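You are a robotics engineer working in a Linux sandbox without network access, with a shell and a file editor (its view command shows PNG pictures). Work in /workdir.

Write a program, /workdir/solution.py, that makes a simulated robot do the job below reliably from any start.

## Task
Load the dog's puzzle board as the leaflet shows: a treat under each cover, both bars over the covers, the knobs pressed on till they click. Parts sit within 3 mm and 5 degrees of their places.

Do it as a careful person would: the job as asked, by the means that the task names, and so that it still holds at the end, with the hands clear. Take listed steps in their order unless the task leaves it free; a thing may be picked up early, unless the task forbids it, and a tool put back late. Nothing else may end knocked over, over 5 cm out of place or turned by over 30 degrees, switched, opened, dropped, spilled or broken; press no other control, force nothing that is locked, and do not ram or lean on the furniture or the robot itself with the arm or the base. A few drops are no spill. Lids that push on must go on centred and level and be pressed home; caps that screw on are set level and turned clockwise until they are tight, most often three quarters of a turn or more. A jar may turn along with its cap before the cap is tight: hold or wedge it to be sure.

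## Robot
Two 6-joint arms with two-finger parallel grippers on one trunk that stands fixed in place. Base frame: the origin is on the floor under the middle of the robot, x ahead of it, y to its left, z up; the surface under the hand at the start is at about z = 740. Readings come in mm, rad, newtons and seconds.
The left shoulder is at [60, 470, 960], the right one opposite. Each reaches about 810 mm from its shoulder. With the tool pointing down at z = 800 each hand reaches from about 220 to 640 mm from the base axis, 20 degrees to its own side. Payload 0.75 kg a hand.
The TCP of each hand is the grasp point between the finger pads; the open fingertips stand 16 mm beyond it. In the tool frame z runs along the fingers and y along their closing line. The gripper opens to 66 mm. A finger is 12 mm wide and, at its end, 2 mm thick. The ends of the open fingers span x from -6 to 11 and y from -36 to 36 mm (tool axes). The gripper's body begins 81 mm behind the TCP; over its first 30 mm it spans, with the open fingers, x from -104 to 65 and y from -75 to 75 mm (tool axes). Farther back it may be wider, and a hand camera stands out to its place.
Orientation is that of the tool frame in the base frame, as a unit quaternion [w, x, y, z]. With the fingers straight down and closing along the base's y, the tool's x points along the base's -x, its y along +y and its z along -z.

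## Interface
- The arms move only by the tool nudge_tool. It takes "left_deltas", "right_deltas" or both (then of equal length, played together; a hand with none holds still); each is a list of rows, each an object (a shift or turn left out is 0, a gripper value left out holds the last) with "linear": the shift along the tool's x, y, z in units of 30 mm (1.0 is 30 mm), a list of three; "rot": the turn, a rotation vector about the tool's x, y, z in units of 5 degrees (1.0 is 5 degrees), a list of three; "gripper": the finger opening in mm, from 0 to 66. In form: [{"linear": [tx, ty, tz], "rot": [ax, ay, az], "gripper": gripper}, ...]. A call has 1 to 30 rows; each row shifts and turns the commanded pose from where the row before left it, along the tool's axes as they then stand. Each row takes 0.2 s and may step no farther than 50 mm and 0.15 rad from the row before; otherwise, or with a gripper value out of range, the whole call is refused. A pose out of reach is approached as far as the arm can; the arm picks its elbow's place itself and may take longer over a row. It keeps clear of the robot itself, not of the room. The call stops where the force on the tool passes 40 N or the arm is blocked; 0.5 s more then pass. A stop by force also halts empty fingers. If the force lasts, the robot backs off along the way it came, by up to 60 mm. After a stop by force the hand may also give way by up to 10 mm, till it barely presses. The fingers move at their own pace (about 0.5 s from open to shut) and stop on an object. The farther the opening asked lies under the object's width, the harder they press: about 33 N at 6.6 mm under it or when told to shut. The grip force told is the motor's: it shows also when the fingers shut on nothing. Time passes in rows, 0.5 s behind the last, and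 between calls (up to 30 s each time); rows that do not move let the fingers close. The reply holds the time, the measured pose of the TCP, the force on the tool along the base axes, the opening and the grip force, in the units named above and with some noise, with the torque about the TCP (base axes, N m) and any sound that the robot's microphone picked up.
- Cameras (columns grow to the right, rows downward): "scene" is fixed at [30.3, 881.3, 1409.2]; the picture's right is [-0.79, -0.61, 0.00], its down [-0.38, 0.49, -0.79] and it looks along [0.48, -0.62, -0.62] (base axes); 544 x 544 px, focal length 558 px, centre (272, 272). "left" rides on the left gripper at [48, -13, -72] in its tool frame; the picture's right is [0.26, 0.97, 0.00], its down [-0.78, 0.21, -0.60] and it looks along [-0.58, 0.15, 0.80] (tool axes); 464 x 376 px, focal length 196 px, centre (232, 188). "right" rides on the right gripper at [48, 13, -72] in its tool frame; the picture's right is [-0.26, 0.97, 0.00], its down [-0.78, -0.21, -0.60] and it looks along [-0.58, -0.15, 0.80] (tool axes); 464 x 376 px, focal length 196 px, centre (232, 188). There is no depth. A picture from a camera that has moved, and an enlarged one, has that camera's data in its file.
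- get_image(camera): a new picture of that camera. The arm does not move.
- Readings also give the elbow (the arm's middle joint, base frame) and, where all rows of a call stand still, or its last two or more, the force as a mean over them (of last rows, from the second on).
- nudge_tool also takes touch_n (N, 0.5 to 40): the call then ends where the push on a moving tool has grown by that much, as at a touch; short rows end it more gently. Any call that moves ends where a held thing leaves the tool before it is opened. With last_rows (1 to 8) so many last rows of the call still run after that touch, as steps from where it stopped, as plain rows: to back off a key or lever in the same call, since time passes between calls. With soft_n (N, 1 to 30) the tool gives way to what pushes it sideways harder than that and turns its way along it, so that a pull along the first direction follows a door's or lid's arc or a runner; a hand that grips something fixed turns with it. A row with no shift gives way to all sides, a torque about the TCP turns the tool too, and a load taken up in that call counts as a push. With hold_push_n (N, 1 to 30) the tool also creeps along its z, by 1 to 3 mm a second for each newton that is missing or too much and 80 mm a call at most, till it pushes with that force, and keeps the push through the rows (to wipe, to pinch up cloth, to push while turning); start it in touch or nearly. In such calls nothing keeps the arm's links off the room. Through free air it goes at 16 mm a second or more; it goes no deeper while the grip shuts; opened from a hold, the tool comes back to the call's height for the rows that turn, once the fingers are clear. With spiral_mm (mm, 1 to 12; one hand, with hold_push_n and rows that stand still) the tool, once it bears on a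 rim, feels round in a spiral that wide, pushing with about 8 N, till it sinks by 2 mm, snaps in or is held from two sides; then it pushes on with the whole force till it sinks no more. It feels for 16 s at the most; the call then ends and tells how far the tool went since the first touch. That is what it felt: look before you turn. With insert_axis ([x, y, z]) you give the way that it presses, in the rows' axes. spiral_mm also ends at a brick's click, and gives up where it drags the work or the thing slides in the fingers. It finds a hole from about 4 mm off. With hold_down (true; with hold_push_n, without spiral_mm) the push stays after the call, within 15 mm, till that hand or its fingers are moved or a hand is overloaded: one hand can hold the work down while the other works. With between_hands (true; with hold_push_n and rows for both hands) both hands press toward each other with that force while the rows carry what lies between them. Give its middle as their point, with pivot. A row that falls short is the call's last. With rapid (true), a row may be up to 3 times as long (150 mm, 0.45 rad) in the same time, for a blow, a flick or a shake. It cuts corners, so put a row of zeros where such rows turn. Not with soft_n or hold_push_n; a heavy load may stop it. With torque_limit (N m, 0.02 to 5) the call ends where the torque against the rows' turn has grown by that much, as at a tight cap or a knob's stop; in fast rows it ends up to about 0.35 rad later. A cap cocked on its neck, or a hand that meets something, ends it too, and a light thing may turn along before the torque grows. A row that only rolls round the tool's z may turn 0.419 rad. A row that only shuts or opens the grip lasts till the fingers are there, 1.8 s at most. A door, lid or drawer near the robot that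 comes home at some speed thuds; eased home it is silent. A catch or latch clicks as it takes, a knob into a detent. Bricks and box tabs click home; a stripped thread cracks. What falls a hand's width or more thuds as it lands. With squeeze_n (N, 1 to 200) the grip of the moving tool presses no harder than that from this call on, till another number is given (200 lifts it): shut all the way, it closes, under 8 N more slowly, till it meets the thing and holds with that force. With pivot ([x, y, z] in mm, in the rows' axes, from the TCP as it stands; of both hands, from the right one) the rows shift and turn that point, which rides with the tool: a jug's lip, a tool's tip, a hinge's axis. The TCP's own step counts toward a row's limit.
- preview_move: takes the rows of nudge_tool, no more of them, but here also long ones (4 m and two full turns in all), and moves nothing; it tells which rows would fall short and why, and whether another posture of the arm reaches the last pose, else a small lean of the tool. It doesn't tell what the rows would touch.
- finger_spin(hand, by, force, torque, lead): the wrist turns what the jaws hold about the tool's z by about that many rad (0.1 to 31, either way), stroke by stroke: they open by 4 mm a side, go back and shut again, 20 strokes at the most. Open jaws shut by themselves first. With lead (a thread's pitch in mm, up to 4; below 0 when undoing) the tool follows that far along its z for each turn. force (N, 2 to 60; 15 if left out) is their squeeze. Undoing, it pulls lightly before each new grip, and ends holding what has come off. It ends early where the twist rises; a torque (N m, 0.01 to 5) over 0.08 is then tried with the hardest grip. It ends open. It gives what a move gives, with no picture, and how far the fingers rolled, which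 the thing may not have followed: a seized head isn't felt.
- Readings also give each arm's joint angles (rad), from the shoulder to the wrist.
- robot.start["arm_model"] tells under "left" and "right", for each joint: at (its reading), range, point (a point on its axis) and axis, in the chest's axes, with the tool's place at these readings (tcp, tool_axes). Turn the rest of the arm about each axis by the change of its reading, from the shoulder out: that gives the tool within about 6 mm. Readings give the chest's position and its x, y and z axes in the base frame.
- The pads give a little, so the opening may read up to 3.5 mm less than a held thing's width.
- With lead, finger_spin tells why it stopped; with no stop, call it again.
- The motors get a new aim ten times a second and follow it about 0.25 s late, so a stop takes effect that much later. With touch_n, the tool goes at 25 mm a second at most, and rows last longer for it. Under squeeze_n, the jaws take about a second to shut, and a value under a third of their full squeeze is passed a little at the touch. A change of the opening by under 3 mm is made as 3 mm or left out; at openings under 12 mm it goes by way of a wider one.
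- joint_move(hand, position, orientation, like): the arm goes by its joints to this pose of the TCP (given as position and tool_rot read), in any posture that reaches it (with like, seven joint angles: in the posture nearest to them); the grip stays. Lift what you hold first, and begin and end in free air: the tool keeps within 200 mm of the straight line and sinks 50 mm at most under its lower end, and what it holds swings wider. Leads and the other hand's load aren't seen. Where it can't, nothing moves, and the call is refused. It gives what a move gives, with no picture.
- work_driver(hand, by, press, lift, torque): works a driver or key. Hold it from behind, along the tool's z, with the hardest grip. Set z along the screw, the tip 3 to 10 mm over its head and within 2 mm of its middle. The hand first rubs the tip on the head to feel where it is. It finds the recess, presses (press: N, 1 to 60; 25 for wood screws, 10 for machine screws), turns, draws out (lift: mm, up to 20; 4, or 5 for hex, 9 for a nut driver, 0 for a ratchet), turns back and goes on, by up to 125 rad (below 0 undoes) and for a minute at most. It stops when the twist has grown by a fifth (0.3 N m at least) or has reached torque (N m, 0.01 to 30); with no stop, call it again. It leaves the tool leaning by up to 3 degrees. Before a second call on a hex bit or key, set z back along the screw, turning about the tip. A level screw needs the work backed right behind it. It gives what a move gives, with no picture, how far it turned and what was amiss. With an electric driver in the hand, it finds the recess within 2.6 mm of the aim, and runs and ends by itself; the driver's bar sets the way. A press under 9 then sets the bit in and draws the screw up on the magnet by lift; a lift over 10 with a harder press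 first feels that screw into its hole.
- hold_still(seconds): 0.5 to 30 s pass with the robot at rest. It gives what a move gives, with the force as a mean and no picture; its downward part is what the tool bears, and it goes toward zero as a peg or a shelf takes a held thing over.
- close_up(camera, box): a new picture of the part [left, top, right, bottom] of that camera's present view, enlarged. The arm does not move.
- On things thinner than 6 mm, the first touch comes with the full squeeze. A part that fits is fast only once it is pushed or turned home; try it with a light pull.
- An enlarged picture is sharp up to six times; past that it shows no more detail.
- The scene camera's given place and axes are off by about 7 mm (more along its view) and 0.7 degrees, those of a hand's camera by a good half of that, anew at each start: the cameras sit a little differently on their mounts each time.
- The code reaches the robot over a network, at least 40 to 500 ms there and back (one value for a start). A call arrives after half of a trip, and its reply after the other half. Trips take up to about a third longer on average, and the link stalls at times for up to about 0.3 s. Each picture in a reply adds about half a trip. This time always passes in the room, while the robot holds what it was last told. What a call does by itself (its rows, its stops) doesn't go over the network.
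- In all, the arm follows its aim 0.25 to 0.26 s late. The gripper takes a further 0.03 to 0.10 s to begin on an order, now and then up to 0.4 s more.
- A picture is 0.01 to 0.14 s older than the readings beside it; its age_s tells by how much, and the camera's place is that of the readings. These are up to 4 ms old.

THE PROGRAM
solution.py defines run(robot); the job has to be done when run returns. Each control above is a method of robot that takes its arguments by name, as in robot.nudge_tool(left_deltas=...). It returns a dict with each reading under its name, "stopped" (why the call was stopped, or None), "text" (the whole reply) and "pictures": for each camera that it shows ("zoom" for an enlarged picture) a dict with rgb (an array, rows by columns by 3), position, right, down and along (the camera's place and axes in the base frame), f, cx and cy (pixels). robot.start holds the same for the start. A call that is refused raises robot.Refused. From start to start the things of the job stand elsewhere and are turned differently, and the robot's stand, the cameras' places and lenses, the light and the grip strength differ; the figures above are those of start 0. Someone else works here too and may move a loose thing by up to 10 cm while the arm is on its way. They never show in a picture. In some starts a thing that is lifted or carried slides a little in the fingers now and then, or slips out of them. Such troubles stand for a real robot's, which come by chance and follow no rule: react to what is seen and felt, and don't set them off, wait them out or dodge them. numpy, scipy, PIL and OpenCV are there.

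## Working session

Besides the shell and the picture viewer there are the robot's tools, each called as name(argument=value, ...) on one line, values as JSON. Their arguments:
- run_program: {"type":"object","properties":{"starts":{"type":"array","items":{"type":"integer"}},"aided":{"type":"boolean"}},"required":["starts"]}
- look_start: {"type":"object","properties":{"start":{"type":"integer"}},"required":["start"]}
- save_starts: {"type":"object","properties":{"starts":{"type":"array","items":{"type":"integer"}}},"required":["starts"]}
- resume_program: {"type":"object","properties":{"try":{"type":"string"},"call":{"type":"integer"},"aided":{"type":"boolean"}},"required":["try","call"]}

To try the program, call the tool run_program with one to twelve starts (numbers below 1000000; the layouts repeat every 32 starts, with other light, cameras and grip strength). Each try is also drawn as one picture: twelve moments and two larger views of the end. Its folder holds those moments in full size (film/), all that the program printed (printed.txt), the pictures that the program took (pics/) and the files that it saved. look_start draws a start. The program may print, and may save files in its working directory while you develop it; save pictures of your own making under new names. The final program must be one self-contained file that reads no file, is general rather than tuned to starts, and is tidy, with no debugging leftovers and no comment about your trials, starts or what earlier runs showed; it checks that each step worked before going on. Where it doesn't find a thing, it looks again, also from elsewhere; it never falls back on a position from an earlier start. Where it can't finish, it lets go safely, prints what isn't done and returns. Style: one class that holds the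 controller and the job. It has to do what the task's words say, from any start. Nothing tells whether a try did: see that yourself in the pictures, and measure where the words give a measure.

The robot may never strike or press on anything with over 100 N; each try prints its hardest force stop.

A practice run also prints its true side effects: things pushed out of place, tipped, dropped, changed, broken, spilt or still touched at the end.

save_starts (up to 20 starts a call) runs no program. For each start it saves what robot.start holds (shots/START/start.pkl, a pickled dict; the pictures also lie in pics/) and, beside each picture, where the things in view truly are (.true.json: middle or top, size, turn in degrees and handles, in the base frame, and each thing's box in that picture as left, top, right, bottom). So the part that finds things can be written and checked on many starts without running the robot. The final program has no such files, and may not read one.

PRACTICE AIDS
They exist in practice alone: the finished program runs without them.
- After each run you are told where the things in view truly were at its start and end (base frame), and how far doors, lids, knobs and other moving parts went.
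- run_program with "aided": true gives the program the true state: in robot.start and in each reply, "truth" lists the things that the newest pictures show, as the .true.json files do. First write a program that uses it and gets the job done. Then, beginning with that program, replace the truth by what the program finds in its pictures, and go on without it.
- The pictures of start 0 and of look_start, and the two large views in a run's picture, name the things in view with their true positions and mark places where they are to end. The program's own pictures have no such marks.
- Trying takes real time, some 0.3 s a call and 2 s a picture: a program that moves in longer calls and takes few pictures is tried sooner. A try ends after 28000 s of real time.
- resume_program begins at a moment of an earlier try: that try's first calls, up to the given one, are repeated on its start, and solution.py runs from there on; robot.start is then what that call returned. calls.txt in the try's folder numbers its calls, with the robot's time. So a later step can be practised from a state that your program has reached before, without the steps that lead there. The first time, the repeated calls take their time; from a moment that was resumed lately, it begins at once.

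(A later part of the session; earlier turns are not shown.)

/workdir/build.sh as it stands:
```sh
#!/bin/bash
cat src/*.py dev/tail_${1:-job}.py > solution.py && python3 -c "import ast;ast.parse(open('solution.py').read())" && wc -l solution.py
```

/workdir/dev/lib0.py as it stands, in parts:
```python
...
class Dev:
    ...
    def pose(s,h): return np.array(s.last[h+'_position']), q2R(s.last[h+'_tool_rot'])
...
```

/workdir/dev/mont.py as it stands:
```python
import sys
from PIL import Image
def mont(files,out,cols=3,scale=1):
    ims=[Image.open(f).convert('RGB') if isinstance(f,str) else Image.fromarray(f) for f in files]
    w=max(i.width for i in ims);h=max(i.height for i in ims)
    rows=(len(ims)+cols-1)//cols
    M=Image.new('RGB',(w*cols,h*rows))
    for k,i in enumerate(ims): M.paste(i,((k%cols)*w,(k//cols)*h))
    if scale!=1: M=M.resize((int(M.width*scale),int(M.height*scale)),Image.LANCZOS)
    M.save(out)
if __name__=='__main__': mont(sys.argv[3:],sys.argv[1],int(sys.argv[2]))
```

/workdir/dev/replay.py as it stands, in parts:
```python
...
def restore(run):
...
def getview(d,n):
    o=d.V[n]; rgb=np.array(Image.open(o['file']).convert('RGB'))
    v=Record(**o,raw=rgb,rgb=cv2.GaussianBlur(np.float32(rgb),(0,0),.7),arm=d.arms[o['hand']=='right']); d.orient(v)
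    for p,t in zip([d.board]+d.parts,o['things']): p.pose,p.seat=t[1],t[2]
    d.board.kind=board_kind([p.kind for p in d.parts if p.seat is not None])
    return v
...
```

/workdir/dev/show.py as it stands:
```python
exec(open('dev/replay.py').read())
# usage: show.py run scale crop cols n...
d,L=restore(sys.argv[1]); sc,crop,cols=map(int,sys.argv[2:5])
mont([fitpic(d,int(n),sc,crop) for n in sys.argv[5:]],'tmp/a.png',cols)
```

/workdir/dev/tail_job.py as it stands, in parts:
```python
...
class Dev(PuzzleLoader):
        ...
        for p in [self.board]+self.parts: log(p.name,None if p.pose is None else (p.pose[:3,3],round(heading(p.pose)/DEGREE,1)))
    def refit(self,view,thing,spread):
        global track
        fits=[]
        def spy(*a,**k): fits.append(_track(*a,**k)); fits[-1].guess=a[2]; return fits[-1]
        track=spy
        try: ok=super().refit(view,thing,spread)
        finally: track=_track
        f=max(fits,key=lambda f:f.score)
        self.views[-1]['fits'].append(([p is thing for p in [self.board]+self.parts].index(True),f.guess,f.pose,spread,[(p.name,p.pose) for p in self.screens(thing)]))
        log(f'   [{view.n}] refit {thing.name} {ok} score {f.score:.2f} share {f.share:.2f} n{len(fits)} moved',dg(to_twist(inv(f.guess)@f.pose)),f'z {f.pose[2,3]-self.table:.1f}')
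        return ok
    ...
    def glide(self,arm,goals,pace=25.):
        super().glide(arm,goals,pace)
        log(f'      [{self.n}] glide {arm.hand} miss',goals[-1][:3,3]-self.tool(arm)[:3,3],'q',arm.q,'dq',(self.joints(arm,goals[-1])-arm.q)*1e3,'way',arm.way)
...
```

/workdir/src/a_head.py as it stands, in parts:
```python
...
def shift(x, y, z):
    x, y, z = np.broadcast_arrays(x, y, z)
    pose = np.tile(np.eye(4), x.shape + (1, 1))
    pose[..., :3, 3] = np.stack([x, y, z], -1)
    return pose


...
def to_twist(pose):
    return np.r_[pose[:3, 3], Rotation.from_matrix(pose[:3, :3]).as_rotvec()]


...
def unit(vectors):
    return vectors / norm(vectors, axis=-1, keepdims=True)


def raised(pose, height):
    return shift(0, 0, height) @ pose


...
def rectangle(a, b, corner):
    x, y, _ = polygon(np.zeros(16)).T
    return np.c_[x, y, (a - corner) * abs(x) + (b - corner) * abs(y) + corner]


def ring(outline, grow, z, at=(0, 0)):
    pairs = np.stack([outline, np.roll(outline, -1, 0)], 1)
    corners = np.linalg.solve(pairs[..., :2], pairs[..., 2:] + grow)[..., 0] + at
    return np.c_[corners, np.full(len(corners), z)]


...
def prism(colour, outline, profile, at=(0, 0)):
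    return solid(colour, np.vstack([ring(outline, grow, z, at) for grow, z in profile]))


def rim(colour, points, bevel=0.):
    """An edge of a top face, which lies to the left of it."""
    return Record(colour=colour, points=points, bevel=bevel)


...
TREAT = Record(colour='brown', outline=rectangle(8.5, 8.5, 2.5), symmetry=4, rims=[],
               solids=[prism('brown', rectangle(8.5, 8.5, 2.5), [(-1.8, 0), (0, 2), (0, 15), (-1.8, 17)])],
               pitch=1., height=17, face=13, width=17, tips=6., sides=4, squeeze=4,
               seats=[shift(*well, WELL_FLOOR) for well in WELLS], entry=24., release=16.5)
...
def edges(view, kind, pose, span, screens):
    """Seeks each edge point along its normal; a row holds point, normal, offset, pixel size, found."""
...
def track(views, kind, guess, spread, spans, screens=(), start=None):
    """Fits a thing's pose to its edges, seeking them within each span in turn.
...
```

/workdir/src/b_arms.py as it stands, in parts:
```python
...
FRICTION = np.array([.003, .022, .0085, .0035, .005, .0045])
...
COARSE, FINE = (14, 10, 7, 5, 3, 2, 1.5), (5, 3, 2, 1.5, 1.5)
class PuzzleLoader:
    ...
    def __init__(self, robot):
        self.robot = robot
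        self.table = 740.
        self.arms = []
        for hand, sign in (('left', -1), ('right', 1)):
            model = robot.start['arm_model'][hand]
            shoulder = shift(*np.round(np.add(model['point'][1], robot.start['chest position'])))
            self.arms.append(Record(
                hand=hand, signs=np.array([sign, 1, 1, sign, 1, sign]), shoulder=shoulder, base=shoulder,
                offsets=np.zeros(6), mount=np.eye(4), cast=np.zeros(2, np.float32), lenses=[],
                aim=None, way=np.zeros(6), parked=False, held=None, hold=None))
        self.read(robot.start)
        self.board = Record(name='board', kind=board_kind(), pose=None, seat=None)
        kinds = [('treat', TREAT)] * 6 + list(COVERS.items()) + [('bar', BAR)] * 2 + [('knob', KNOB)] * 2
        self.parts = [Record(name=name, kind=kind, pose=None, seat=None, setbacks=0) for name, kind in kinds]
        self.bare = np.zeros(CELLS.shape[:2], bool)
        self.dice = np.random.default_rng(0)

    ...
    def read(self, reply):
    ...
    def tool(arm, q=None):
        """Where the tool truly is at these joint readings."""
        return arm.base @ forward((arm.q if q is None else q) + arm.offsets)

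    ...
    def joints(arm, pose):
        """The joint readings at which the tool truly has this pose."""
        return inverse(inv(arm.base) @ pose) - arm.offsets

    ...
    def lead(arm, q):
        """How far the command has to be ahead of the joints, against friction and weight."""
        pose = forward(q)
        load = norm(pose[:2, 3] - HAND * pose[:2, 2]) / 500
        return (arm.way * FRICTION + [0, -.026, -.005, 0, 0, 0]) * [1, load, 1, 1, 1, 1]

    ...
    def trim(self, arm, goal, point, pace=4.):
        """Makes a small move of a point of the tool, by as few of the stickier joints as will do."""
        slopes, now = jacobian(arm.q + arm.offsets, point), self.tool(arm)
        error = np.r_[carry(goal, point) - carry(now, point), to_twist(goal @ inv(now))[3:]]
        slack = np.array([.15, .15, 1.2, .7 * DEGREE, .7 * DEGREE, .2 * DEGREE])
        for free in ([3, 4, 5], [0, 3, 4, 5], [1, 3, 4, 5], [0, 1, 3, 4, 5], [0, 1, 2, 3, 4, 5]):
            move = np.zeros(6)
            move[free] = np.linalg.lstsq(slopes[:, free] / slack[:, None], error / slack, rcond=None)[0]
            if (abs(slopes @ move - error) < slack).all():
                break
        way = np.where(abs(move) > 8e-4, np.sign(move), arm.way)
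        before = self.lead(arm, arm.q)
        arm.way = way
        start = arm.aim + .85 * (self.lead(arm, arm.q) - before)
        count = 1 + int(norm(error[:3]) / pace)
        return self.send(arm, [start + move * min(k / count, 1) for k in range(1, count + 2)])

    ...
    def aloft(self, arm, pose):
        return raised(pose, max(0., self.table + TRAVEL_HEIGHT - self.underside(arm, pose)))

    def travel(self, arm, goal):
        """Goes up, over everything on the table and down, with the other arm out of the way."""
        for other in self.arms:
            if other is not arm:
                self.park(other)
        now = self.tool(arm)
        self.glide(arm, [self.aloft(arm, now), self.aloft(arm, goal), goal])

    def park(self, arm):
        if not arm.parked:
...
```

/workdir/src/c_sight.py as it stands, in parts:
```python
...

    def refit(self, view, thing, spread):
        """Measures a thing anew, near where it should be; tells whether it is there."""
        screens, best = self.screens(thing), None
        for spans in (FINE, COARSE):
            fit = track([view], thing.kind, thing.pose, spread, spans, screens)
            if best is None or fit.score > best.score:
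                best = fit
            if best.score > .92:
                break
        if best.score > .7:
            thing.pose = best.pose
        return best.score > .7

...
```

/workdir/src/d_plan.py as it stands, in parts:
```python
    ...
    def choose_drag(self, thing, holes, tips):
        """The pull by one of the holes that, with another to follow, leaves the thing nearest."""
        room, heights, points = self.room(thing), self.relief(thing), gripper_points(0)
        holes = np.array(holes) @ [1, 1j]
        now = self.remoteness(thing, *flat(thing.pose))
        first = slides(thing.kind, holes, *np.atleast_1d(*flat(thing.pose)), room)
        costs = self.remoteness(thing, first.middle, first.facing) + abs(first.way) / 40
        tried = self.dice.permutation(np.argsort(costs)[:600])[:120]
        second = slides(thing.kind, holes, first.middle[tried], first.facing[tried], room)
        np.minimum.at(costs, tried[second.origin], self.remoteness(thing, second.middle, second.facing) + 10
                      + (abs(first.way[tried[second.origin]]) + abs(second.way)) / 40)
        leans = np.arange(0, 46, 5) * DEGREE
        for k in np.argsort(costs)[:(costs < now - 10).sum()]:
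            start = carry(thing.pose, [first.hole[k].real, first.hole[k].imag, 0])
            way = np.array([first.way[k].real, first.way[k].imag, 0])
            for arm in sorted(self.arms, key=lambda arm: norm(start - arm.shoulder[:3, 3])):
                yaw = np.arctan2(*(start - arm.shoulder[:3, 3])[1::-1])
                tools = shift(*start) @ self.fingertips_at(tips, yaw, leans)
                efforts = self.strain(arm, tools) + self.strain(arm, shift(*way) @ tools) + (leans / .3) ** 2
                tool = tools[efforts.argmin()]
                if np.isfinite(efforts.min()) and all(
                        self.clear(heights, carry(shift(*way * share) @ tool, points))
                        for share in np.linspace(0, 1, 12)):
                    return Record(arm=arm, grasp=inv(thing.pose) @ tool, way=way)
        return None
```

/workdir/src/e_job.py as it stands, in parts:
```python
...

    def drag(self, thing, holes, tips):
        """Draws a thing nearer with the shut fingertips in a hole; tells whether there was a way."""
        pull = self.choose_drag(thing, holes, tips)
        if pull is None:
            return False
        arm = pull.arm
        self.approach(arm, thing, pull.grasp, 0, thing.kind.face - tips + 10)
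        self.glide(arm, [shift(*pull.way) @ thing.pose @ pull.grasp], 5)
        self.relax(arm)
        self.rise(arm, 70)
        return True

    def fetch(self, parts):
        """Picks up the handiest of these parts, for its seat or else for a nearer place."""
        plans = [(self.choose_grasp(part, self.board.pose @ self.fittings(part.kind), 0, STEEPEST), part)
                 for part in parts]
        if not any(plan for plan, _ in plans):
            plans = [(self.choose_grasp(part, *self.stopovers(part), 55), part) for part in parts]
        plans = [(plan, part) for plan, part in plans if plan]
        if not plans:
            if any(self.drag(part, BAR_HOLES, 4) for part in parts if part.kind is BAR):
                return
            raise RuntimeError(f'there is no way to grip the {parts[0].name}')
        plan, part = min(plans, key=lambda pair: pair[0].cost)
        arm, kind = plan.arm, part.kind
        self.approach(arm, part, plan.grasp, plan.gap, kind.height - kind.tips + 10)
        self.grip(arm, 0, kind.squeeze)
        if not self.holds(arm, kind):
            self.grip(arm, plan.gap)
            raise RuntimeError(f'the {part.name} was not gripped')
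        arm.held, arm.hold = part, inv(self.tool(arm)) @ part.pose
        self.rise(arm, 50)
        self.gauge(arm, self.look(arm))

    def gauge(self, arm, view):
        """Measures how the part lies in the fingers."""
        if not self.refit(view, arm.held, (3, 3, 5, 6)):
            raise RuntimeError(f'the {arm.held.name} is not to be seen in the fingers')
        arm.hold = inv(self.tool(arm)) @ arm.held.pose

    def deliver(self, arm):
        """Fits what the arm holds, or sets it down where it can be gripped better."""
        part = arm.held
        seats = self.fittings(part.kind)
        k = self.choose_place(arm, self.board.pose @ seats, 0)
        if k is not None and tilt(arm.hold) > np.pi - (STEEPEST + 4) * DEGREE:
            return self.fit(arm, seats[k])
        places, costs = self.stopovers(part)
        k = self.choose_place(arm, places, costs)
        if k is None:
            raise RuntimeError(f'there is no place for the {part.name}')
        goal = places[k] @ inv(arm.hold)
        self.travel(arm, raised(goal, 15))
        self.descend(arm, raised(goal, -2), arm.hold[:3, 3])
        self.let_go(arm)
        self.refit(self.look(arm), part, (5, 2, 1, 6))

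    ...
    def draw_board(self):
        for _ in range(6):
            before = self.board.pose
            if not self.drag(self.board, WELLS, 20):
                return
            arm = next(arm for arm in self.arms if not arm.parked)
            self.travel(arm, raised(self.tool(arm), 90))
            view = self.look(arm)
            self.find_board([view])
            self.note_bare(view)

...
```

```bash
cd /workdir && python3 - <<'E'
s=open('src/b_arms.py').read()
s=s.replace("aim=None, way=np.zeros(6), parked=False, held=None, hold=None))","aim=None, way=np.zeros(6), bias=np.zeros(6), parked=False, held=None, hold=None))")
s=s.replace("return (arm.way * FRICTION + [0, -.026, -.005, 0, 0, 0]) * [1, load, 1, 1, 1, 1]","return (arm.way * FRICTION + [0, -.026, -.005, 0, 0, 0] + arm.bias) * [1, load, 1, 1, 1, 1]")
s=s.replace("""        self.glide(arm, [self.aloft(arm, now), self.aloft(arm, goal), goal])
""","""        self.glide(arm, [self.aloft(arm, now), self.aloft(arm, goal), goal])
        arm.bias += .3 * (self.joints(arm, goal) - arm.q).clip(-.012, .012)
""")
s=s.replace("[0, 1, 3, 4, 5], [0, 1, 2, 3, 4, 5]):","[0, 1, 3, 4, 5], [0, 2, 3, 4, 5], range(6)):")
open('src/b_arms.py','w').write(s)
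s=open('src/c_sight.py').read()
s=s.replace("def refit(self, view, thing, spread):","def refit(self, view, thing, spread, least=.7):").replace("if best.score > .92:","if best.score > .88:").replace("""        if best.score > .7:
            thing.pose = best.pose
        return best.score > .7""","""        if best.score > least:
            thing.pose = best.pose
        return best.score > least""")
open('src/c_sight.py','w').write(s)
s=open('src/d_plan.py').read()
s=s.replace("for k in np.argsort(costs)[:(costs < now - 10).sum()]:","for k in np.argsort(costs)[:(costs < now - 18).sum()]:")
open('src/d_plan.py','w').write(s)
s=open('src/e_job.py').read()
s=s.replace("self.glide(arm, [shift(*pull.way) @ thing.pose @ pull.grasp], 5)","self.glide(arm, [shift(*pull.way + slack * unit(pull.way)) @ thing.pose @ pull.grasp], 5)")
s=s.replace("def drag(self, thing, holes, tips):","def drag(self, thing, holes, tips, slack):").replace("BAR_HOLES, 4)","BAR_HOLES, 4, 4)").replace("WELLS, 20)","WELLS, 20, 18)")
s=s.replace('''        if not self.refit(view, arm.held, (3, 3, 5, 6)):
            raise RuntimeError(f'the {arm.held.name} is not to be seen in the fingers')
        arm.hold = inv(self.tool(arm)) @ arm.held.pose
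''','''        part = arm.held
        if part.kind is TREAT:
            self.refit(view, part, (.5, .5, 1, 1), .8)
        elif not self.refit(view, part, (3, 3, 5, 6)):
            raise RuntimeError(f'the {part.name} is not to be seen in the fingers')
        arm.hold = inv(self.tool(arm)) @ part.pose
        if part.kind is TREAT:
            arm.hold[1, 3] = 0
''')
open('src/e_job.py','w').write(s)
s=open('dev/tail_job.py').read()
s=s.replace("def refit(self,view,thing,spread):","def refit(self,view,thing,spread,*more):").replace("super().refit(view,thing,spread)","super().refit(view,thing,spread,*more)")
open('dev/tail_job.py','w').write(s)
E
./build.sh
```

```text
1251 solution.py
```

run_program(starts=[10,4])

```text
start 10: the program ran to its end; ended at 409 s after 197 calls; force stops 1, the hardest at 41 N; side effects: pz treat6 broken; pz treat3 is still touched; picture: runs/014_start10/film.png
truly, at the start (base frame, mm): puzzle board middle [464.0, 16.0, 775.0], turned -161.0 degrees; dog treat middle [503.0, -365.0, 752.0], turned -101.0 degrees; dog treat middle [488.0, -410.0, 752.0], turned -120.0 degrees; dog treat middle [549.0, -379.0, 752.0], turned -104.0 degrees; dog treat middle [534.0, -425.0, 752.0], turned -93.0 degrees; dog treat middle [594.0, -394.0, 752.0], turned -113.0 degrees; dog treat middle [579.0, -440.0, 752.0], turned -98.0 degrees; round cover middle [561.0, 410.0, 759.0], turned -150.0 degrees; square cover middle [601.0, 538.0, 759.0], turned 162.0 degrees; triangle cover middle [597.0, 276.0, 759.0], turned 145.0 degrees; hexagon cover middle [474.0, 220.0, 759.0], turned 18.0 degrees; oval cover middle [702.0, 499.0, 759.0], turned -25.0 degrees; pentagon cover middle [360.0, 374.0, 759.0], turned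 -127.0 degrees; lock bar middle [562.0, -183.0, 747.0], turned 6.0 degrees; lock bar middle [322.0, -319.0, 747.0], turned -86.0 degrees; lock knob middle [654.0, 409.0, 753.0], turned 19.0 degrees
truly, at the end (base frame, mm): puzzle board middle [337.0, 17.0, 775.0], turned 176.0 degrees; dog treat middle [503.0, -365.0, 752.0], turned -101.0 degrees; dog treat middle [237.0, -22.0, 775.0], turned -4.0 degrees; dog treat middle [236.0, -23.0, 869.0], turned -2.0 degrees; dog treat middle [220.0, -21.0, 773.0], turned -7.0 degrees; dog treat middle [594.0, -394.0, 752.0], turned -113.0 degrees; dog treat middle [224.0, -22.0, 756.0], turned 7.0 degrees; round cover middle [561.0, 410.0, 759.0], turned -150.0 degrees; square cover middle [601.0, 538.0, 759.0], turned 162.0 degrees; triangle cover middle [597.0, 276.0, 759.0], turned 145.0 degrees; hexagon cover middle [474.0, 220.0, 759.0], turned 18.0 degrees; oval cover middle [702.0, 499.0, 759.0], turned -25.0 degrees; pentagon cover middle [360.0, 374.0, 759.0], turned -127.0 degrees; lock bar middle [562.0, -183.0, 747.0], turned 6.0 degrees; lock bar middle [322.0, -319.0, 747.0], turned -86.0 degrees; lock knob middle [654.0, 409.0, 753.0], turned 19.0 degrees
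the treat is not in its seat
the treat is not in its seat
the treat is not in its seat
the right arm was stopped: stopped in row 3 (right hand): the force on the tool passed its limit at 41 N (the readings are from after the stop); the commanded pose is now the measured one
cpu 34 t 408.9 fitted 0

start 4: the program ran to its end; ended at 378 s after 185 calls; force stops 0; side effects: pz treat4 is still touched; picture: runs/014_start4/film.png
truly, at the start (base frame, mm): puzzle board middle [398.0, -10.0, 775.0], turned 107.0 degrees; dog treat middle [408.0, -413.0, 752.0], turned -86.0 degrees; dog treat middle [406.0, -461.0, 752.0], turned -105.0 degrees; dog treat middle [456.0, -416.0, 752.0], turned -89.0 degrees; dog treat middle [454.0, -464.0, 752.0], turned -78.0 degrees; dog treat middle [504.0, -418.0, 752.0], turned -98.0 degrees; dog treat middle [501.0, -466.0, 752.0], turned -83.0 degrees; round cover middle [517.0, 356.0, 759.0], turned 164.0 degrees; square cover middle [409.0, 376.0, 759.0], turned -67.0 degrees; triangle cover middle [579.0, 221.0, 759.0], turned 39.0 degrees; hexagon cover middle [386.0, 289.0, 759.0], turned -154.0 degrees; oval cover middle [749.0, 312.0, 759.0], turned 103.0 degrees; pentagon cover middle [648.0, 481.0, 759.0], turned -82.0 degrees; lock bar middle [639.0, -83.0, 747.0], turned -108.0 degrees; lock bar middle [394.0, -288.0, 747.0], turned -177.0 degrees; lock knob middle [592.0, 340.0, 753.0], turned -90.0 degrees
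truly, at the end (base frame, mm): puzzle board middle [296.0, 5.0, 775.0], turned 88.0 degrees; dog treat middle [408.0, -413.0, 752.0], turned -86.0 degrees; dog treat middle [406.0, -461.0, 752.0], turned -105.0 degrees; dog treat middle [255.0, -40.0, 773.0], turned -2.0 degrees; dog treat middle [247.0, -37.0, 821.0], turned -1.0 degrees; dog treat middle [268.0, -37.0, 785.0], turned -2.0 degrees; dog treat middle [242.0, -39.0, 757.0], turned -1.0 degrees; round cover middle [517.0, 356.0, 759.0], turned 164.0 degrees; square cover middle [409.0, 376.0, 759.0], turned -67.0 degrees; triangle cover middle [579.0, 221.0, 759.0], turned 39.0 degrees; hexagon cover middle [386.0, 289.0, 759.0], turned -154.0 degrees; oval cover middle [749.0, 312.0, 759.0], turned 103.0 degrees; pentagon cover middle [648.0, 481.0, 759.0], turned -82.0 degrees; lock bar middle [639.0, -83.0, 747.0], turned -108.0 degrees; lock bar middle [394.0, -288.0, 747.0], turned -177.0 degrees; lock knob middle [592.0, 340.0, 753.0], turned -90.0 degrees
the treat is not in its seat
the treat is not in its seat
the treat is not in its seat
the treat did not go in
cpu 35 t 377.8 fitted 0
```

```bash
cd /workdir; grep -n -A48 -m1 "APPROACH treat" runs/014_start10/log.txt | cut -c1-230; echo; grep -n -A40 -m1 "APPROACH treat" runs/014_start4/log.txt | cut -c1-200
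```

```text
67:[78] APPROACH treat right at [ 584.0 -439.1  744.2] -3 lean 0 gap 39 t 216.6
68-      [79] glide right miss [0.2 0.9 0.8] q [0.1 0.7 1.2 0.0 1.2 0.1] dq [ 1.7  0.4 -3.6 -0.2  3.7  4.4] way [-1.0  1.0  1.0  1.0 -1.0 -1.0]
69-      [80] grip 39 -> 38.9 0.0 moved [-0.3 -0.7 -0.8]
70-   [81] refit treat True score 1.00 share 1.41 n1 moved [ 1.6 -0.6 -2.1  0.0 -0.3 -3.3] z 0.8
71-      [82] glide right miss [0.2 0.8 1.1] q [0.1 0.8 1.2 0.0 1.1 0.1] dq [ 0.1 -1.7 -0.9  4.1  2.0 -3.4] way [ 1.0  1.0  1.0 -1.0 -1.0  1.0]
72-   [83] refit treat True score 1.00 share 1.41 n1 moved [ 0.5  0.0 -0.4  0.3 -0.1 -0.2] z 0.4
73-      [84] trim [  0.6   1.2 -20.3   0.5  -0.2  -0.1] -> [ 0.9  0.1  0.6  0.4 -0.4 -0.0] dq [  1.2  39.1   0.9   2.8 -36.3   1.7] daim [  0.0  38.5   0.0  11.9 -37.1  -0.5] F [1.0 1.0 2.0]
74-   arrived [ 0.9 -0.1  0.6  0.4  0.3 -0.0]
75-      [85] grip 0 -> 16.2 3.6 moved [-1.6  1.1 -3.2]
76-      [86] glide right miss [ 0.2 -0.0 -0.6] q [0.1 0.8 1.2 0.0 1.2 0.1] dq [ 0.3  2.8 -3.0 -0.9  1.8 -5.0] way [ 1.0 -1.0 -1.0  1.0  1.0  1.0]
77-   [87] refit treat True score 1.00 share 0.38 n1 moved [ 0.1 -0.0  0.0  0.0  0.0 -0.0] z 51.2
78-[87] FIT treat right [106.0  46.0  10.0] lean 1
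79-      [88] glide right miss [ 0.6 -0.5 -0.6] q [ 1.2  0.6  1.4  0.0  1.1 -0.4] dq [-2.3  0.3  1.5  1.7 -1.5 -1.3] way [ 1.0  1.0  1.0  1.0 -1.0 -1.0]
80-   [89] refit treat False score 0.76 share 0.30 n2 moved [ 0.2  0.0  0.1  0.0  0.1 -0.0] z 69.8
81-   [89] refit board True score 0.85 share 0.78 n2 moved [-0.4 -0.3 -0.7 -0.1  0.2  0.2] z -1.1
82-      [90] glide right miss [-0.9  0.3  0.5] q [ 1.2  0.7  1.5  0.0  1.0 -0.4] dq [ 0.3 -1.2  0.4  4.5  0.6  0.9] way [-1.0  1.0  1.0 -1.0 -1.0 -1.0]
83-   [91] refit treat False score 0.50 share 0.19 n2 moved [ 0.2 -0.0  0.2 -0.0  0.1  0.0] z 40.4
84-   [91] refit board True score 0.82 share 0.58 n2 moved [-0.4 -0.2 -0.3  0.0  0.0 -0.1] z -1.4
85-      [92] trim [ -0.5   0.3 -15.0   0.1   0.2  -0.2] -> [ 0.3  1.3  0.2  0.2 -0.2  0.5] dq [ -1.8  27.3   7.2   6.7 -30.0   6.9] daim [  0.0  30.6   0.0   8.8 -25.2  10.2] F [-0.0  1.0  2.0]
86-   [93] refit treat False score 0.67 share 0.12 n2 moved [ 0.2 -0.0  0.1 -0.0  0.1  0.0] z 25.2
87-   [93] refit board True score 0.80 share 0.48 n2 moved [ 0.4 -0.3  0.0 -0.1  0.1  0.0] z -1.4
88-      [95] grip 27 -> 27.4 0.1 moved [0.3 0.4 0.9]
89-      [96] glide right miss [-0.4  0.3 -0.9] q [ 1.2  0.6  1.4  0.0  1.1 -0.4] dq [ 0.2  2.9 -1.9  2.0  0.9 -1.8] way [ 0.0 -1.0 -1.0  0.0  1.0  0.0]
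90-   [97] refit board True score 0.91 share 0.91 n1 moved [ 0.3  0.5  0.2  0.1 -0.2 -0.0] z -1.2
91-   [97] refit treat False score 0.00 share 0.00 n2 moved [ 0.0  0.0  0.0  0.0 -0.0  0.0] z 9.2
92-[97] SETBACK the treat is not in its seat
93-[97] APPROACH treat right at [ 539.0 -424.1  745.2] 1 lean 0 gap 39 t 252.3
94-      [98] glide right miss [0.4 2.6 0.8] q [0.1 0.6 1.5 0.0 1.1 0.0] dq [ 5.0  1.0 -4.8  0.8  4.4 -3.1] way [-1.0  1.0  1.0  0.0 -1.0  1.0]
95-      [99] grip 39 -> 39.2 0.2 moved [-0.2 -0.0 -0.9]
96-   [100] refit treat True score 0.97 share 1.36 n1 moved [ 0.6 -0.8 -2.2 -0.0 -0.3 -1.7] z 1.6
97-      [101] glide right miss [0.6 0.2 0.8] q [0.1 0.7 1.5 0.0 1.0 0.1] dq [-1.2  0.5 -4.3  4.4  4.5  2.1] way [ 1.0  1.0  1.0 -1.0 -1.0  1.0]
98-   [102] refit treat True score 1.00 share 1.41 n1 moved [ 0.4 -0.1 -1.4  0.2 -0.1 -1.5] z 0.2
99-      [103] trim [ 1.3  0.7 -3.3  0.4 -0.1 -1.8] -> [ 0.5 -1.7  0.8 -0.1 -0.0  0.2] dq [  1.0   9.0  -1.0  10.2 -10.6  30.7] daim [  0.0   6.9   0.0   8.7 -12.3  30.1] F [ 1.0 -0.0  2.0]
100-      [104] trim [ 0.5 -1.7  0.0 -0.1 -0.0  0.2] -> [0.5 1.1 0.5 0.7 0.0 0.2] dq [ -0.1   0.7   0.6 -16.0  -0.6   9.0] daim [  0.0   0.0   0.0 -16.0  -1.8   2.0] F [-1.0 -0.0  1.0]
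101-      [105] trim [  0.5   1.1 -16.7   0.7   0.0   0.2] -> [ 1.3 -0.4  0.1  0.5 -0.3 -0.2] dq [  2.0  35.1  -0.3   4.0 -29.5  -7.0] daim [  0.0  34.7   0.0  11.9 -34.3 -14.5] F [-1.0 -0.0 -0.0]
102-   arrived [ 1.2  0.5  0.1  0.5  0.3 -0.2]
103-      [106] grip 0 -> 15.8 6.2 moved [ 1.2  1.2 -0.9]
104-      [107] glide right miss [ 0.3 -0.7 -0.3] q [0.1 0.6 1.5 0.0 1.0 0.1] dq [-1.6  0.0  0.9  0.3 -2.8  5.7] way [ 1.0 -1.0 -1.0  1.0  1.0 -1.0]
105-   [108] refit treat False score 0.78 share 0.39 n2 moved [ 0.3  0.1  0.1 -0.0  0.1 -0.0] z 50.5
106-[108] FIT treat right [106.0  46.0  10.0] lean 0
107-      [109] glide right miss [ 2.3 -1.8 -0.3] q [ 1.2  0.6  1.4  0.0  1.1 -0.4] dq [-5.3 -1.5  3.8 -1.0 -1.4  3.2] way [ 1.0  1.0  1.0  1.0 -1.0 -1.0]
108-   [110] refit treat True score 0.91 share 0.47 n1 moved [ 0.3  0.0  0.1 -0.0  0.1 -0.0] z 68.3
109-   [110] refit board True score 0.84 share 0.74 n2 moved [ 0.2 -0.3  0.0  0.0  0.0 -0.0] z -1.2
110-      [111] glide right miss [-0.8 -0.1  0.1] q [ 1.2  0.7  1.5  0.0  1.0 -0.4] dq [ 0.3 -1.4  2.1  3.3 -0.7 -2.3] way [-1.0  1.0  1.0 -1.0 -1.0  1.0]
111-   [112] refit treat False score 0.47 share 0.23 n2 moved [ 0.4  0.1  0.2 -0.0  0.2  0.0] z 41.1
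112-   [112] refit board True score 0.80 share 0.60 n2 moved [-0.5 -0.2 -0.2 -0.1  0.1  0.1] z -1.4
113-      [113] trim [-0.3 -0.4 -4.1  0.1  0.1  0.1] -> [ 1.0  0.7  0.6  0.3 -0.3 -0.0] dq [-0.5  7.6  3.8  5.5 -5.9 -4.4] daim [ 0.0  8.4  0.0  6.8 -4.4 -9.1] F [0.0 1.0 2.0]
114-      [114] trim [ 1.0  0.7  0.0  0.3 -0.3 -0.0] -> [-0.7  1.0  0.7  0.4  0.2  0.4] dq [-0.0  0.7  1.3 -9.0 -4.3 11.0] daim [ 0.0  0.0  0.0 -9.3 -4.4  9.4] F [-1.0 -0.0  0.0]
115-      [115] trim [-0.7  1.0  0.0  0.4  0.2  0.4] -> [ 0.3 -0.1  0.2  0.1 -0.2 -0.1] dq [ -0.5   0.1   0.4   8.8  -3.5 -13.0] daim [  0.0   0.0   0.0  11.7  -3.0 -16.9] F [0.0 1.0 1.0]

67:[78] APPROACH treat right at [ 496.3 -467.7  745.3] 10 lean 0 gap 39 t 215.3
68-      [79] glide right miss [ 0.4  2.7 -0.5] q [ 0.0  0.5  1.7 -0.1  0.9 -0.2] dq [ 5.7  5.0 -6.7  1.5  7.3  9.1] way [-1.0  1.0  1.0  0.0 -1.0 -1.0]
69-      [80] grip 39 -> 39.0 0.1 moved [-0.7 -0.0 -2.1]
70-   [81] refit treat True score 1.00 share 1.41 n1 moved [ 1.3  0.3 -2.0 -0.0 -0.3 -2.3] z 1.4
71-      [82] glide right miss [-0.7 -0.5 -0.3] q [ 0.0  0.6  1.7 -0.1  0.8 -0.1] dq [-0.8 -0.3  1.9 -1.0  0.2  4.3] way [ 1.0  1.0  1.0  0.0 -1.0  1.0]
72-   [83] refit treat True score 1.00 share 1.41 n1 moved [ 0.5  0.0 -1.2  0.0 -0.1 -0.7] z 0.1
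73-      [84] trim [-0.3 -0.1 -4.3  0.0  0.0 -0.9] -> [ 1.8 -0.0  0.6  0.2 -0.3  0.3] dq [ 1.2  8.5  5.0 -4.4 -7.3 26.0] daim [ 0.0  9.7  0.0 -3.9 -6.9 16.7] F [-2.0  1.0  1.0]
74-      [85] trim [ 1.8 -0.0  0.0  0.2 -0.3  0.3] -> [-0.4 -0.0  0.3  0.1  0.3 -0.5] dq [ -0.6   0.6   0.1   1.8 -11.1 -16.0] daim [  0.0   0.0   0.0  -0.3  -8.4 -13.2] F [-0.0 -0.0  1.0]
75-      [86] trim [ -0.4  -0.0 -17.1   0.1   0.3  -0.5] -> [ 1.1 -0.9 -0.2  0.4 -0.3  0.4] dq [  3.6  38.2   0.7  -6.1 -29.6  24.0] daim [  0.0  39.0   0.0  -0.7 -32.5  16.7] F [ 0.0 -1.0  2.0]
76-   arrived [ 1.0  1.1 -0.2  0.3  0.3  0.4]
77-      [87] grip 0 -> 16.4 4.0 moved [ 0.1  0.8 -0.5]
78-      [88] glide right miss [-0.8 -0.4 -0.3] q [ 0.0  0.5  1.7 -0.1  0.9 -0.1] dq [-2.0 -0.1  1.1  2.8  1.8 -1.3] way [ 1.0 -1.0 -1.0 -1.0  1.0  1.0]
79-   [89] refit treat True score 1.00 share 0.59 n1 moved [-0.3  0.3 -0.2 -0.1 -0.1 -0.1] z 50.6
80-[89] FIT treat right [-46.0  46.0  10.0] lean 0
81-      [90] glide right miss [ 0.6 -1.2 -0.9] q [ 1.2  0.6  1.5 -0.1  1.0 -0.3] dq [-0.4  0.5  2.7 -4.6 -0.7  0.3] way [ 1.0  1.0  1.0  1.0 -1.0 -1.0]
82-   [91] refit treat False score 0.75 share 0.42 n2 moved [-0.3 -0.3 -0.1  0.1 -0.1  0.1] z 69.2
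83-   [91] refit board True score 0.92 share 0.80 n1 moved [ 0.5 -0.2 -0.1  0.3  0.0 -0.1] z -0.2
84-      [92] glide right miss [-1.2  0.4  0.5] q [ 1.2  0.6  1.5 -0.1  1.0 -0.3] dq [ 2.1  2.2 -5.9  1.6  9.3  0.2] way [-1.0  1.0  1.0 -1.0 -1.0 -1.0]
85-   [93] refit treat False score 0.58 share 0.33 n2 moved [-0.2 -0.1 -0.1  0.0 -0.1  0.0] z 41.0
86-   [93] refit board True score 0.87 share 0.62 n2 moved [-0.1 -0.3 -0.4  0.0  0.0  0.0] z -0.6
87-      [94] trim [ -0.5   0.5 -15.1  -0.3   0.1   0.1] -> [-0.3  1.8 -1.1  0.4 -0.1  0.1] dq [ -0.3  30.0  -0.9  -1.5 -17.4   0.1] daim [  0.0  31.9   0.0   9.2 -26.8  -3.6] F [-0.0  0.0  2.0]
88-      [95] trim [ 0.0  0.0 -1.1  0.0 -0.0  0.0] -> [ 0.0 -0.0 -0.9 -0.0  0.0 -0.0] dq [ 0.1  0.1  0.8  0.0 -1.5  0.0] daim [ 0.0  0.0  0.0  0.0 -0.0 -0.0] F [-0.0  1.0  2.0]
89-   [96] refit treat True score 0.85 share 0.17 n2 moved [-0.1  0.0 -0.1  0.0 -0.1 -0.0] z 26.5
90-   [96] refit board True score 0.84 share 0.54 n2 moved [0.5 0.3 0.1 0.0 0.0 0.1] z -0.5
91-      [98] grip 27 -> 27.3 0.1 moved [-0.8 -0.4  0.0]
92-      [99] glide right miss [-0.5 -0.6 -0.8] q [ 1.2  0.6  1.5 -0.1  1.1 -0.3] dq [ 0.2  1.0  1.3  0.7  1.2 -1.0] way [ 0.0 -1.0 -1.0  0.0  1.0  0.0]
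93-   [100] refit board True score 0.91 share 1.00 n1 moved [-0.5 -0.1  0.2  0.1  0.1 -0.2] z -0.3
94-   [100] refit treat False score 0.00 share 0.00 n2 moved [ 0.0  0.0  0.0  0.0 -0.0 -0.0] z 9.9
95-[100] SETBACK the treat is not in its seat
96-[100] APPROACH treat right at [ 451.6 -417.0  745.4] 87 lean 0 gap 39 t 251.8
97-      [101] glide right miss [-0.8  0.9 -2.1] q [ 0.2  0.4  1.9 -0.1  0.9  0.2] dq [  0.3   4.6   1.0   5.2  -1.6 -15.3] way [-1.0  1.0  1.0 -1.0 -1.0  1.0]
98-      [102] grip 39 -> 39.3 0.1 moved [-0.3  0.2 -1.4]
99-   [103] refit treat True score 1.00 share 1.41 n1 moved [ 0.8 -1.2 -1.5 -0.2  0.1  2.6] z 1.9
100-      [104] glide right miss [ 1.8 -2.2  0.9] q [ 0.2  0.5  1.9 -0.1  0.7  0.2] dq [-3.8  0.6 -5.6 -6.3  3.5  3.5] way [ 1.0  1.0  1.0  1.0 -1.0 -1.0]
101-   [105] refit treat True score 1.00 share 1.41 n1 moved [ 0.2 -0.4 -1.4 -0.0 -0.0  1.2] z 0.5
102-      [106] trim [ 2.1 -1.9 -3.5 -0.2 -0.1  1.1] -> [-0.7  1.6 -0.1  0.7  0.7 -0.2] dq [ -0.7   7.6   2.0 -25.2 -21.6  -3.7] daim [  0.0   9.0   0.0 -20.5 -16.5  -8.2] F [ 1.0 -1.0  3.0]
103-      [107] trim [-0.7  1.6  0.0  0.7  0.7 -0.2] -> [ 3.0 -0.6  1.2  0.1 -0.1 -0.1] dq [  0.2   1.1   3.7  18.1   7.4 -12.0] daim [ 0.0  0.0  0.0 17.9 10.6 -5.9] F [-0.0  0.0  2.0]
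104-      [108] trim [ 3.0 -0.6  0.0  0.1 -0.1 -0.1] -> [-3.2  1.4 -1.7 -0.1  0.7  0.2] dq [ -7.4   2.9 -13.9   0.9  -2.2  -3.0] daim [ -8.2   0.0 -16.8   1.6 -17.6  -2.3] F [-4.0  0.0  1.0]
105-      [109] trim [-3.2  1.4  0.0 -0.1  0.7  0.2] -> [-1.5  0.0  0.0 -0.4  0.1  0.2] dq [ 0.2  0.7 -1.4 11.0  9.1 -7.0] daim [  0.0   0.0   0.0  13.1  22.3 -12.8] F [-3.0  0.0  1.0]
106-      [110] trim [ -1.5   0.0 -18.6  -0.4   0.1   0.2] -> [-1.4 -0.4 -2.1 -0.6 -0.1 -0.1] dq [ -1.2  41.6  -0.7   5.2 -37.3 -11.0] daim [  0.0  46.5   0.0   1.3 -42.6  -4.9] F [-2.0  0.0  3.0]
107-      [111] trim [ 0.0  0.0 -2.1  0.0  0.0 -0.0] -> [-0.1 -0.1  0.7 -0.0  0.0 -0.0] dq [ 0.0  7.0 -0.1  0.0 -7.1  0.0] daim [ 0.0  5.3  0.0  0.0 -5.0 -0.0] F [-1.0  0.0  2.0]
```

```bash
cd /workdir && python3 dev/show.py 014_start10 3 150 3 83 93 97 110 112 $(grep -o '\[[0-9]*\] refit treat False score 0.00' runs/014_start10/log.txt | sed -n 2p | grep -o '[0-9][0-9][0-9]') && cp tmp/a.png tmp/b.png; python3 dev/show.py 014_start4 3 150 3 83 96 100
```

```text
(no output)
```

View /workdir/tmp/b.png

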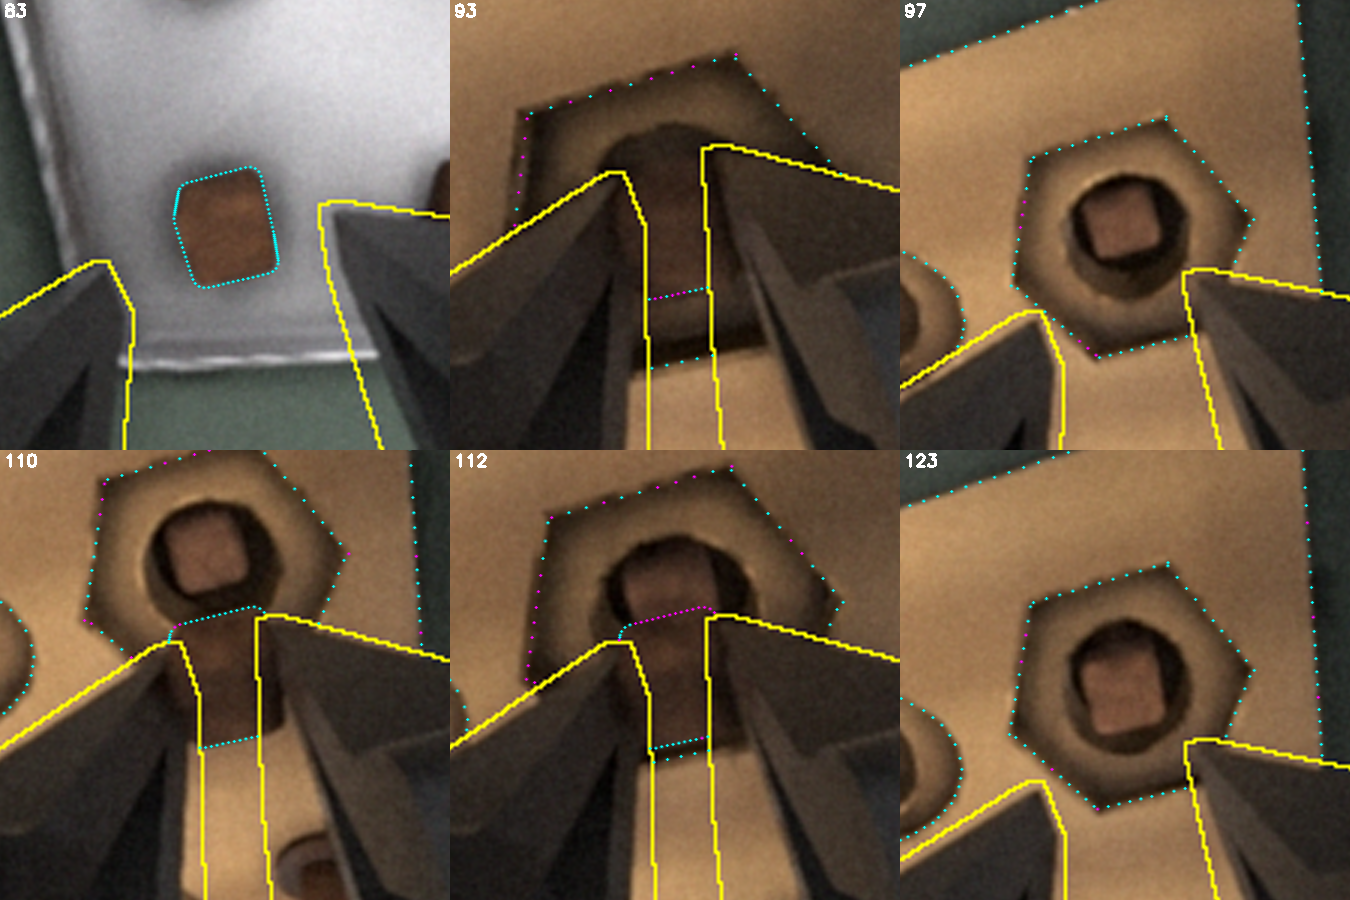

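View /workdir/tmp/a.png

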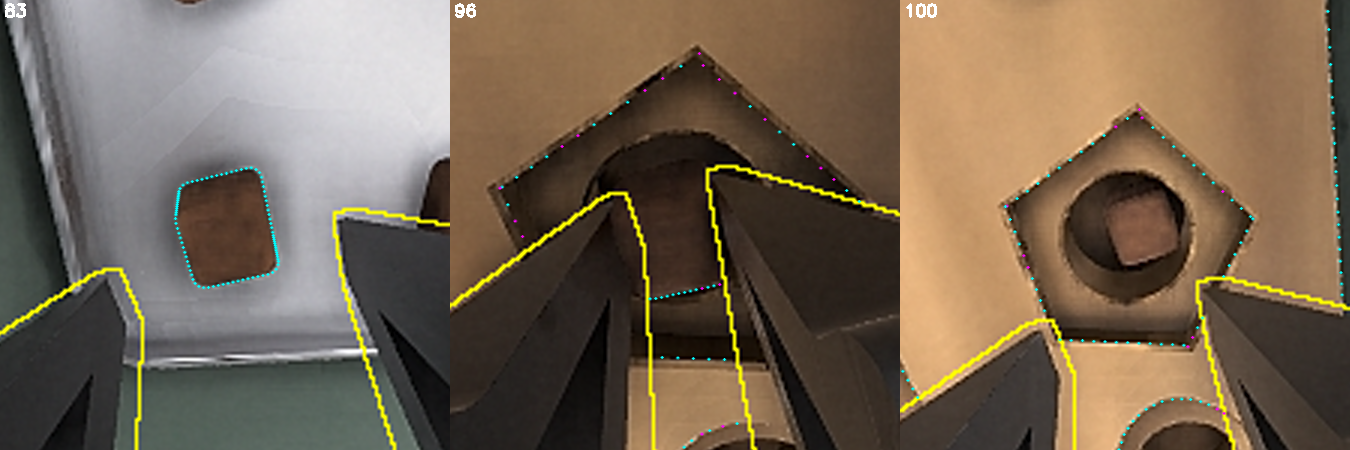

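```bash
cd /workdir && cat > dev/tr.py <<'E'
exec(open('dev/replay.py').read())
S=[];W=[]
for run in ('014_start10','014_start4','012_start7'):
    d,L=restore(run)
    for n,o in d.V.items():
        for k,g,p,sp,sc in o['fits']:
            if 1<=k<=6 and sp==(10,2,1,10): S.append((getview(d,n),p,d.table,run,n))
            if 1<=k<=6 and sp==(5,4,6,8): W.append((getview(d,n),g,run,n))
def mk(h,c,b,H=17):
    t=Record(**vars(TREAT)); t.solids=[prism('brown',rectangle(h,h,c),[(-b*.9,0),(0,b),(0,H-b),(-b*.9,H)])]; return t
for h,c,b in [(8.5,2.5,2),(8.3,2.5,2),(8.2,2.5,2),(8.5,3.5,3),(8.4,3.2,3),(8.3,3,2.5),(8.2,2,1.8)]:
    K=mk(h,c,b); Z=[];R=[]
    for v,p,T,run,n in S:
        f=track([v],K,p,(10,30,.3,10),FINE); Z.append(f.pose[2,3]-T); E=edges(v,K,f.pose,1.5,()); R.append(np.sqrt(np.mean((E[E[:,8]>0,6]/E[E[:,8]>0,7])**2)))
    print(h,c,b,np.round(Z,1),np.mean(R).round(3))
for h,z in ((7.3,16.5),(7.8,16),(8.2,15.5)):
  TOP=Record(colour='brown',outline=TREAT.outline,solids=[],rims=[rim('brown',ring(rectangle(h,h,2.5),0,z))],pitch=1.)
  for v,g,run,n in W:
    g=raised(g,-2); f=track([v],TOP,g,(5,8,1,15),(7,)+FINE); print(h,run,n,round(f.score,2),round(f.share,2),to_twist(inv(g)@f.pose)*[1,1,1,57,57,57])
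E
python3 dev/tr.py
```

```text
8.5 2.5 2 [-3.2  0.2 -3.7 -0.8 -3.3 -0.1 -2.1  0.8 -1.4 -0.6 -0.5 -0.3  0.4  0.  -2.2 -0.7 -1.7 -0.3] 0.313
8.3 2.5 2 [ 0.1  2.4 -0.3  1.4  0.4  2.3  1.2  2.8  1.7  1.7  2.9  2.   3.8  2.2  1.1  1.8  1.7  2.1] 0.315
8.2 2.5 2 [2.1 3.4 1.5 2.6 1.7 3.5 2.8 4.  3.5 2.9 4.6 3.1 5.5 3.4 3.1 2.8 3.2 3.1] 0.322
8.5 3.5 3 [1.  3.5 0.2 2.8 1.6 3.3 2.2 3.9 2.6 2.8 4.1 3.4 4.4 3.2 2.1 3.  2.2 3.2] 0.267
8.4 3.2 3 [2.1 4.4 1.4 3.5 2.5 4.  3.4 4.9 3.6 3.6 5.2 4.1 5.6 4.  3.4 3.7 3.2 3.9] 0.271
8.3 3 2.5 [2.2 4.  1.8 3.2 2.5 3.9 3.5 4.5 3.7 3.4 5.  3.6 5.8 3.9 3.4 3.2 3.4 3.7] 0.267
8.2 2 1.8 [0.8 2.7 0.2 1.9 0.4 2.6 1.8 3.3 2.3 2.  3.4 2.  4.3 2.5 1.6 1.8 2.  2.4] 0.378
7.3 014_start10 97 0.94 0.8 [-7.84  0.74 15.31 -0.04 -0.17 -2.08]
7.3 014_start10 123 0.56 0.47 [-5.13  0.14 24.53 -0.01 -0.22 -6.01]
7.3 014_start10 147 0.46 0.39 [ 0.16  0.18  2.89  0.   -0.03 -2.39]
7.3 014_start4 100 0.98 0.83 [-4.03  4.74 12.38 -0.09 -0.12  2.42]
7.3 014_start4 131 0.98 0.83 [-0.42  3.58 29.25 -0.21  0.01 -1.84]
7.3 014_start4 156 0.52 0.44 [ 4.24 -1.84 -1.11  0.03  0.01  1.24]
7.8 014_start10 97 0.98 0.89 [-6.02  0.24  9.29 -0.03 -0.1  -1.91]
7.8 014_start10 123 0.88 0.8 [-4.55  0.41 23.29 -0.06 -0.16 -5.54]
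7.8 014_start10 147 0.45 0.41 [-0.41 -0.47  5.45 -0.01 -0.01 -2.74]
7.8 014_start4 100 0.98 0.89 [-1.73  4.47  5.48 -0.07 -0.05  2.8 ]
7.8 014_start4 131 0.97 0.88 [-0.79  1.42 23.22 -0.14  0.   -1.54]
7.8 014_start4 156 0.45 0.41 [ 4.14 -1.61 -0.47  0.04 -0.    9.19]
8.2 014_start10 97 0.97 0.94 [-4.55 -0.19  4.47 -0.02 -0.04 -1.19]
8.2 014_start10 123 0.98 0.95 [-3.47  0.2  19.98 -0.06 -0.11 -3.96]
8.2 014_start10 147 0.48 0.47 [-0.16 -0.84  3.99 -0.    0.02 -1.2 ]
8.2 014_start4 100 1.0 0.97 [ 0.25  4.19 -0.34 -0.04  0.01  3.63]
8.2 014_start4 131 0.98 0.95 [-1.05 -0.42 18.17 -0.07 -0.02 -1.01]
8.2 014_start4 156 0.44 0.42 [ 4.34 -2.41 -0.44  0.06  0.01 18.61]
```

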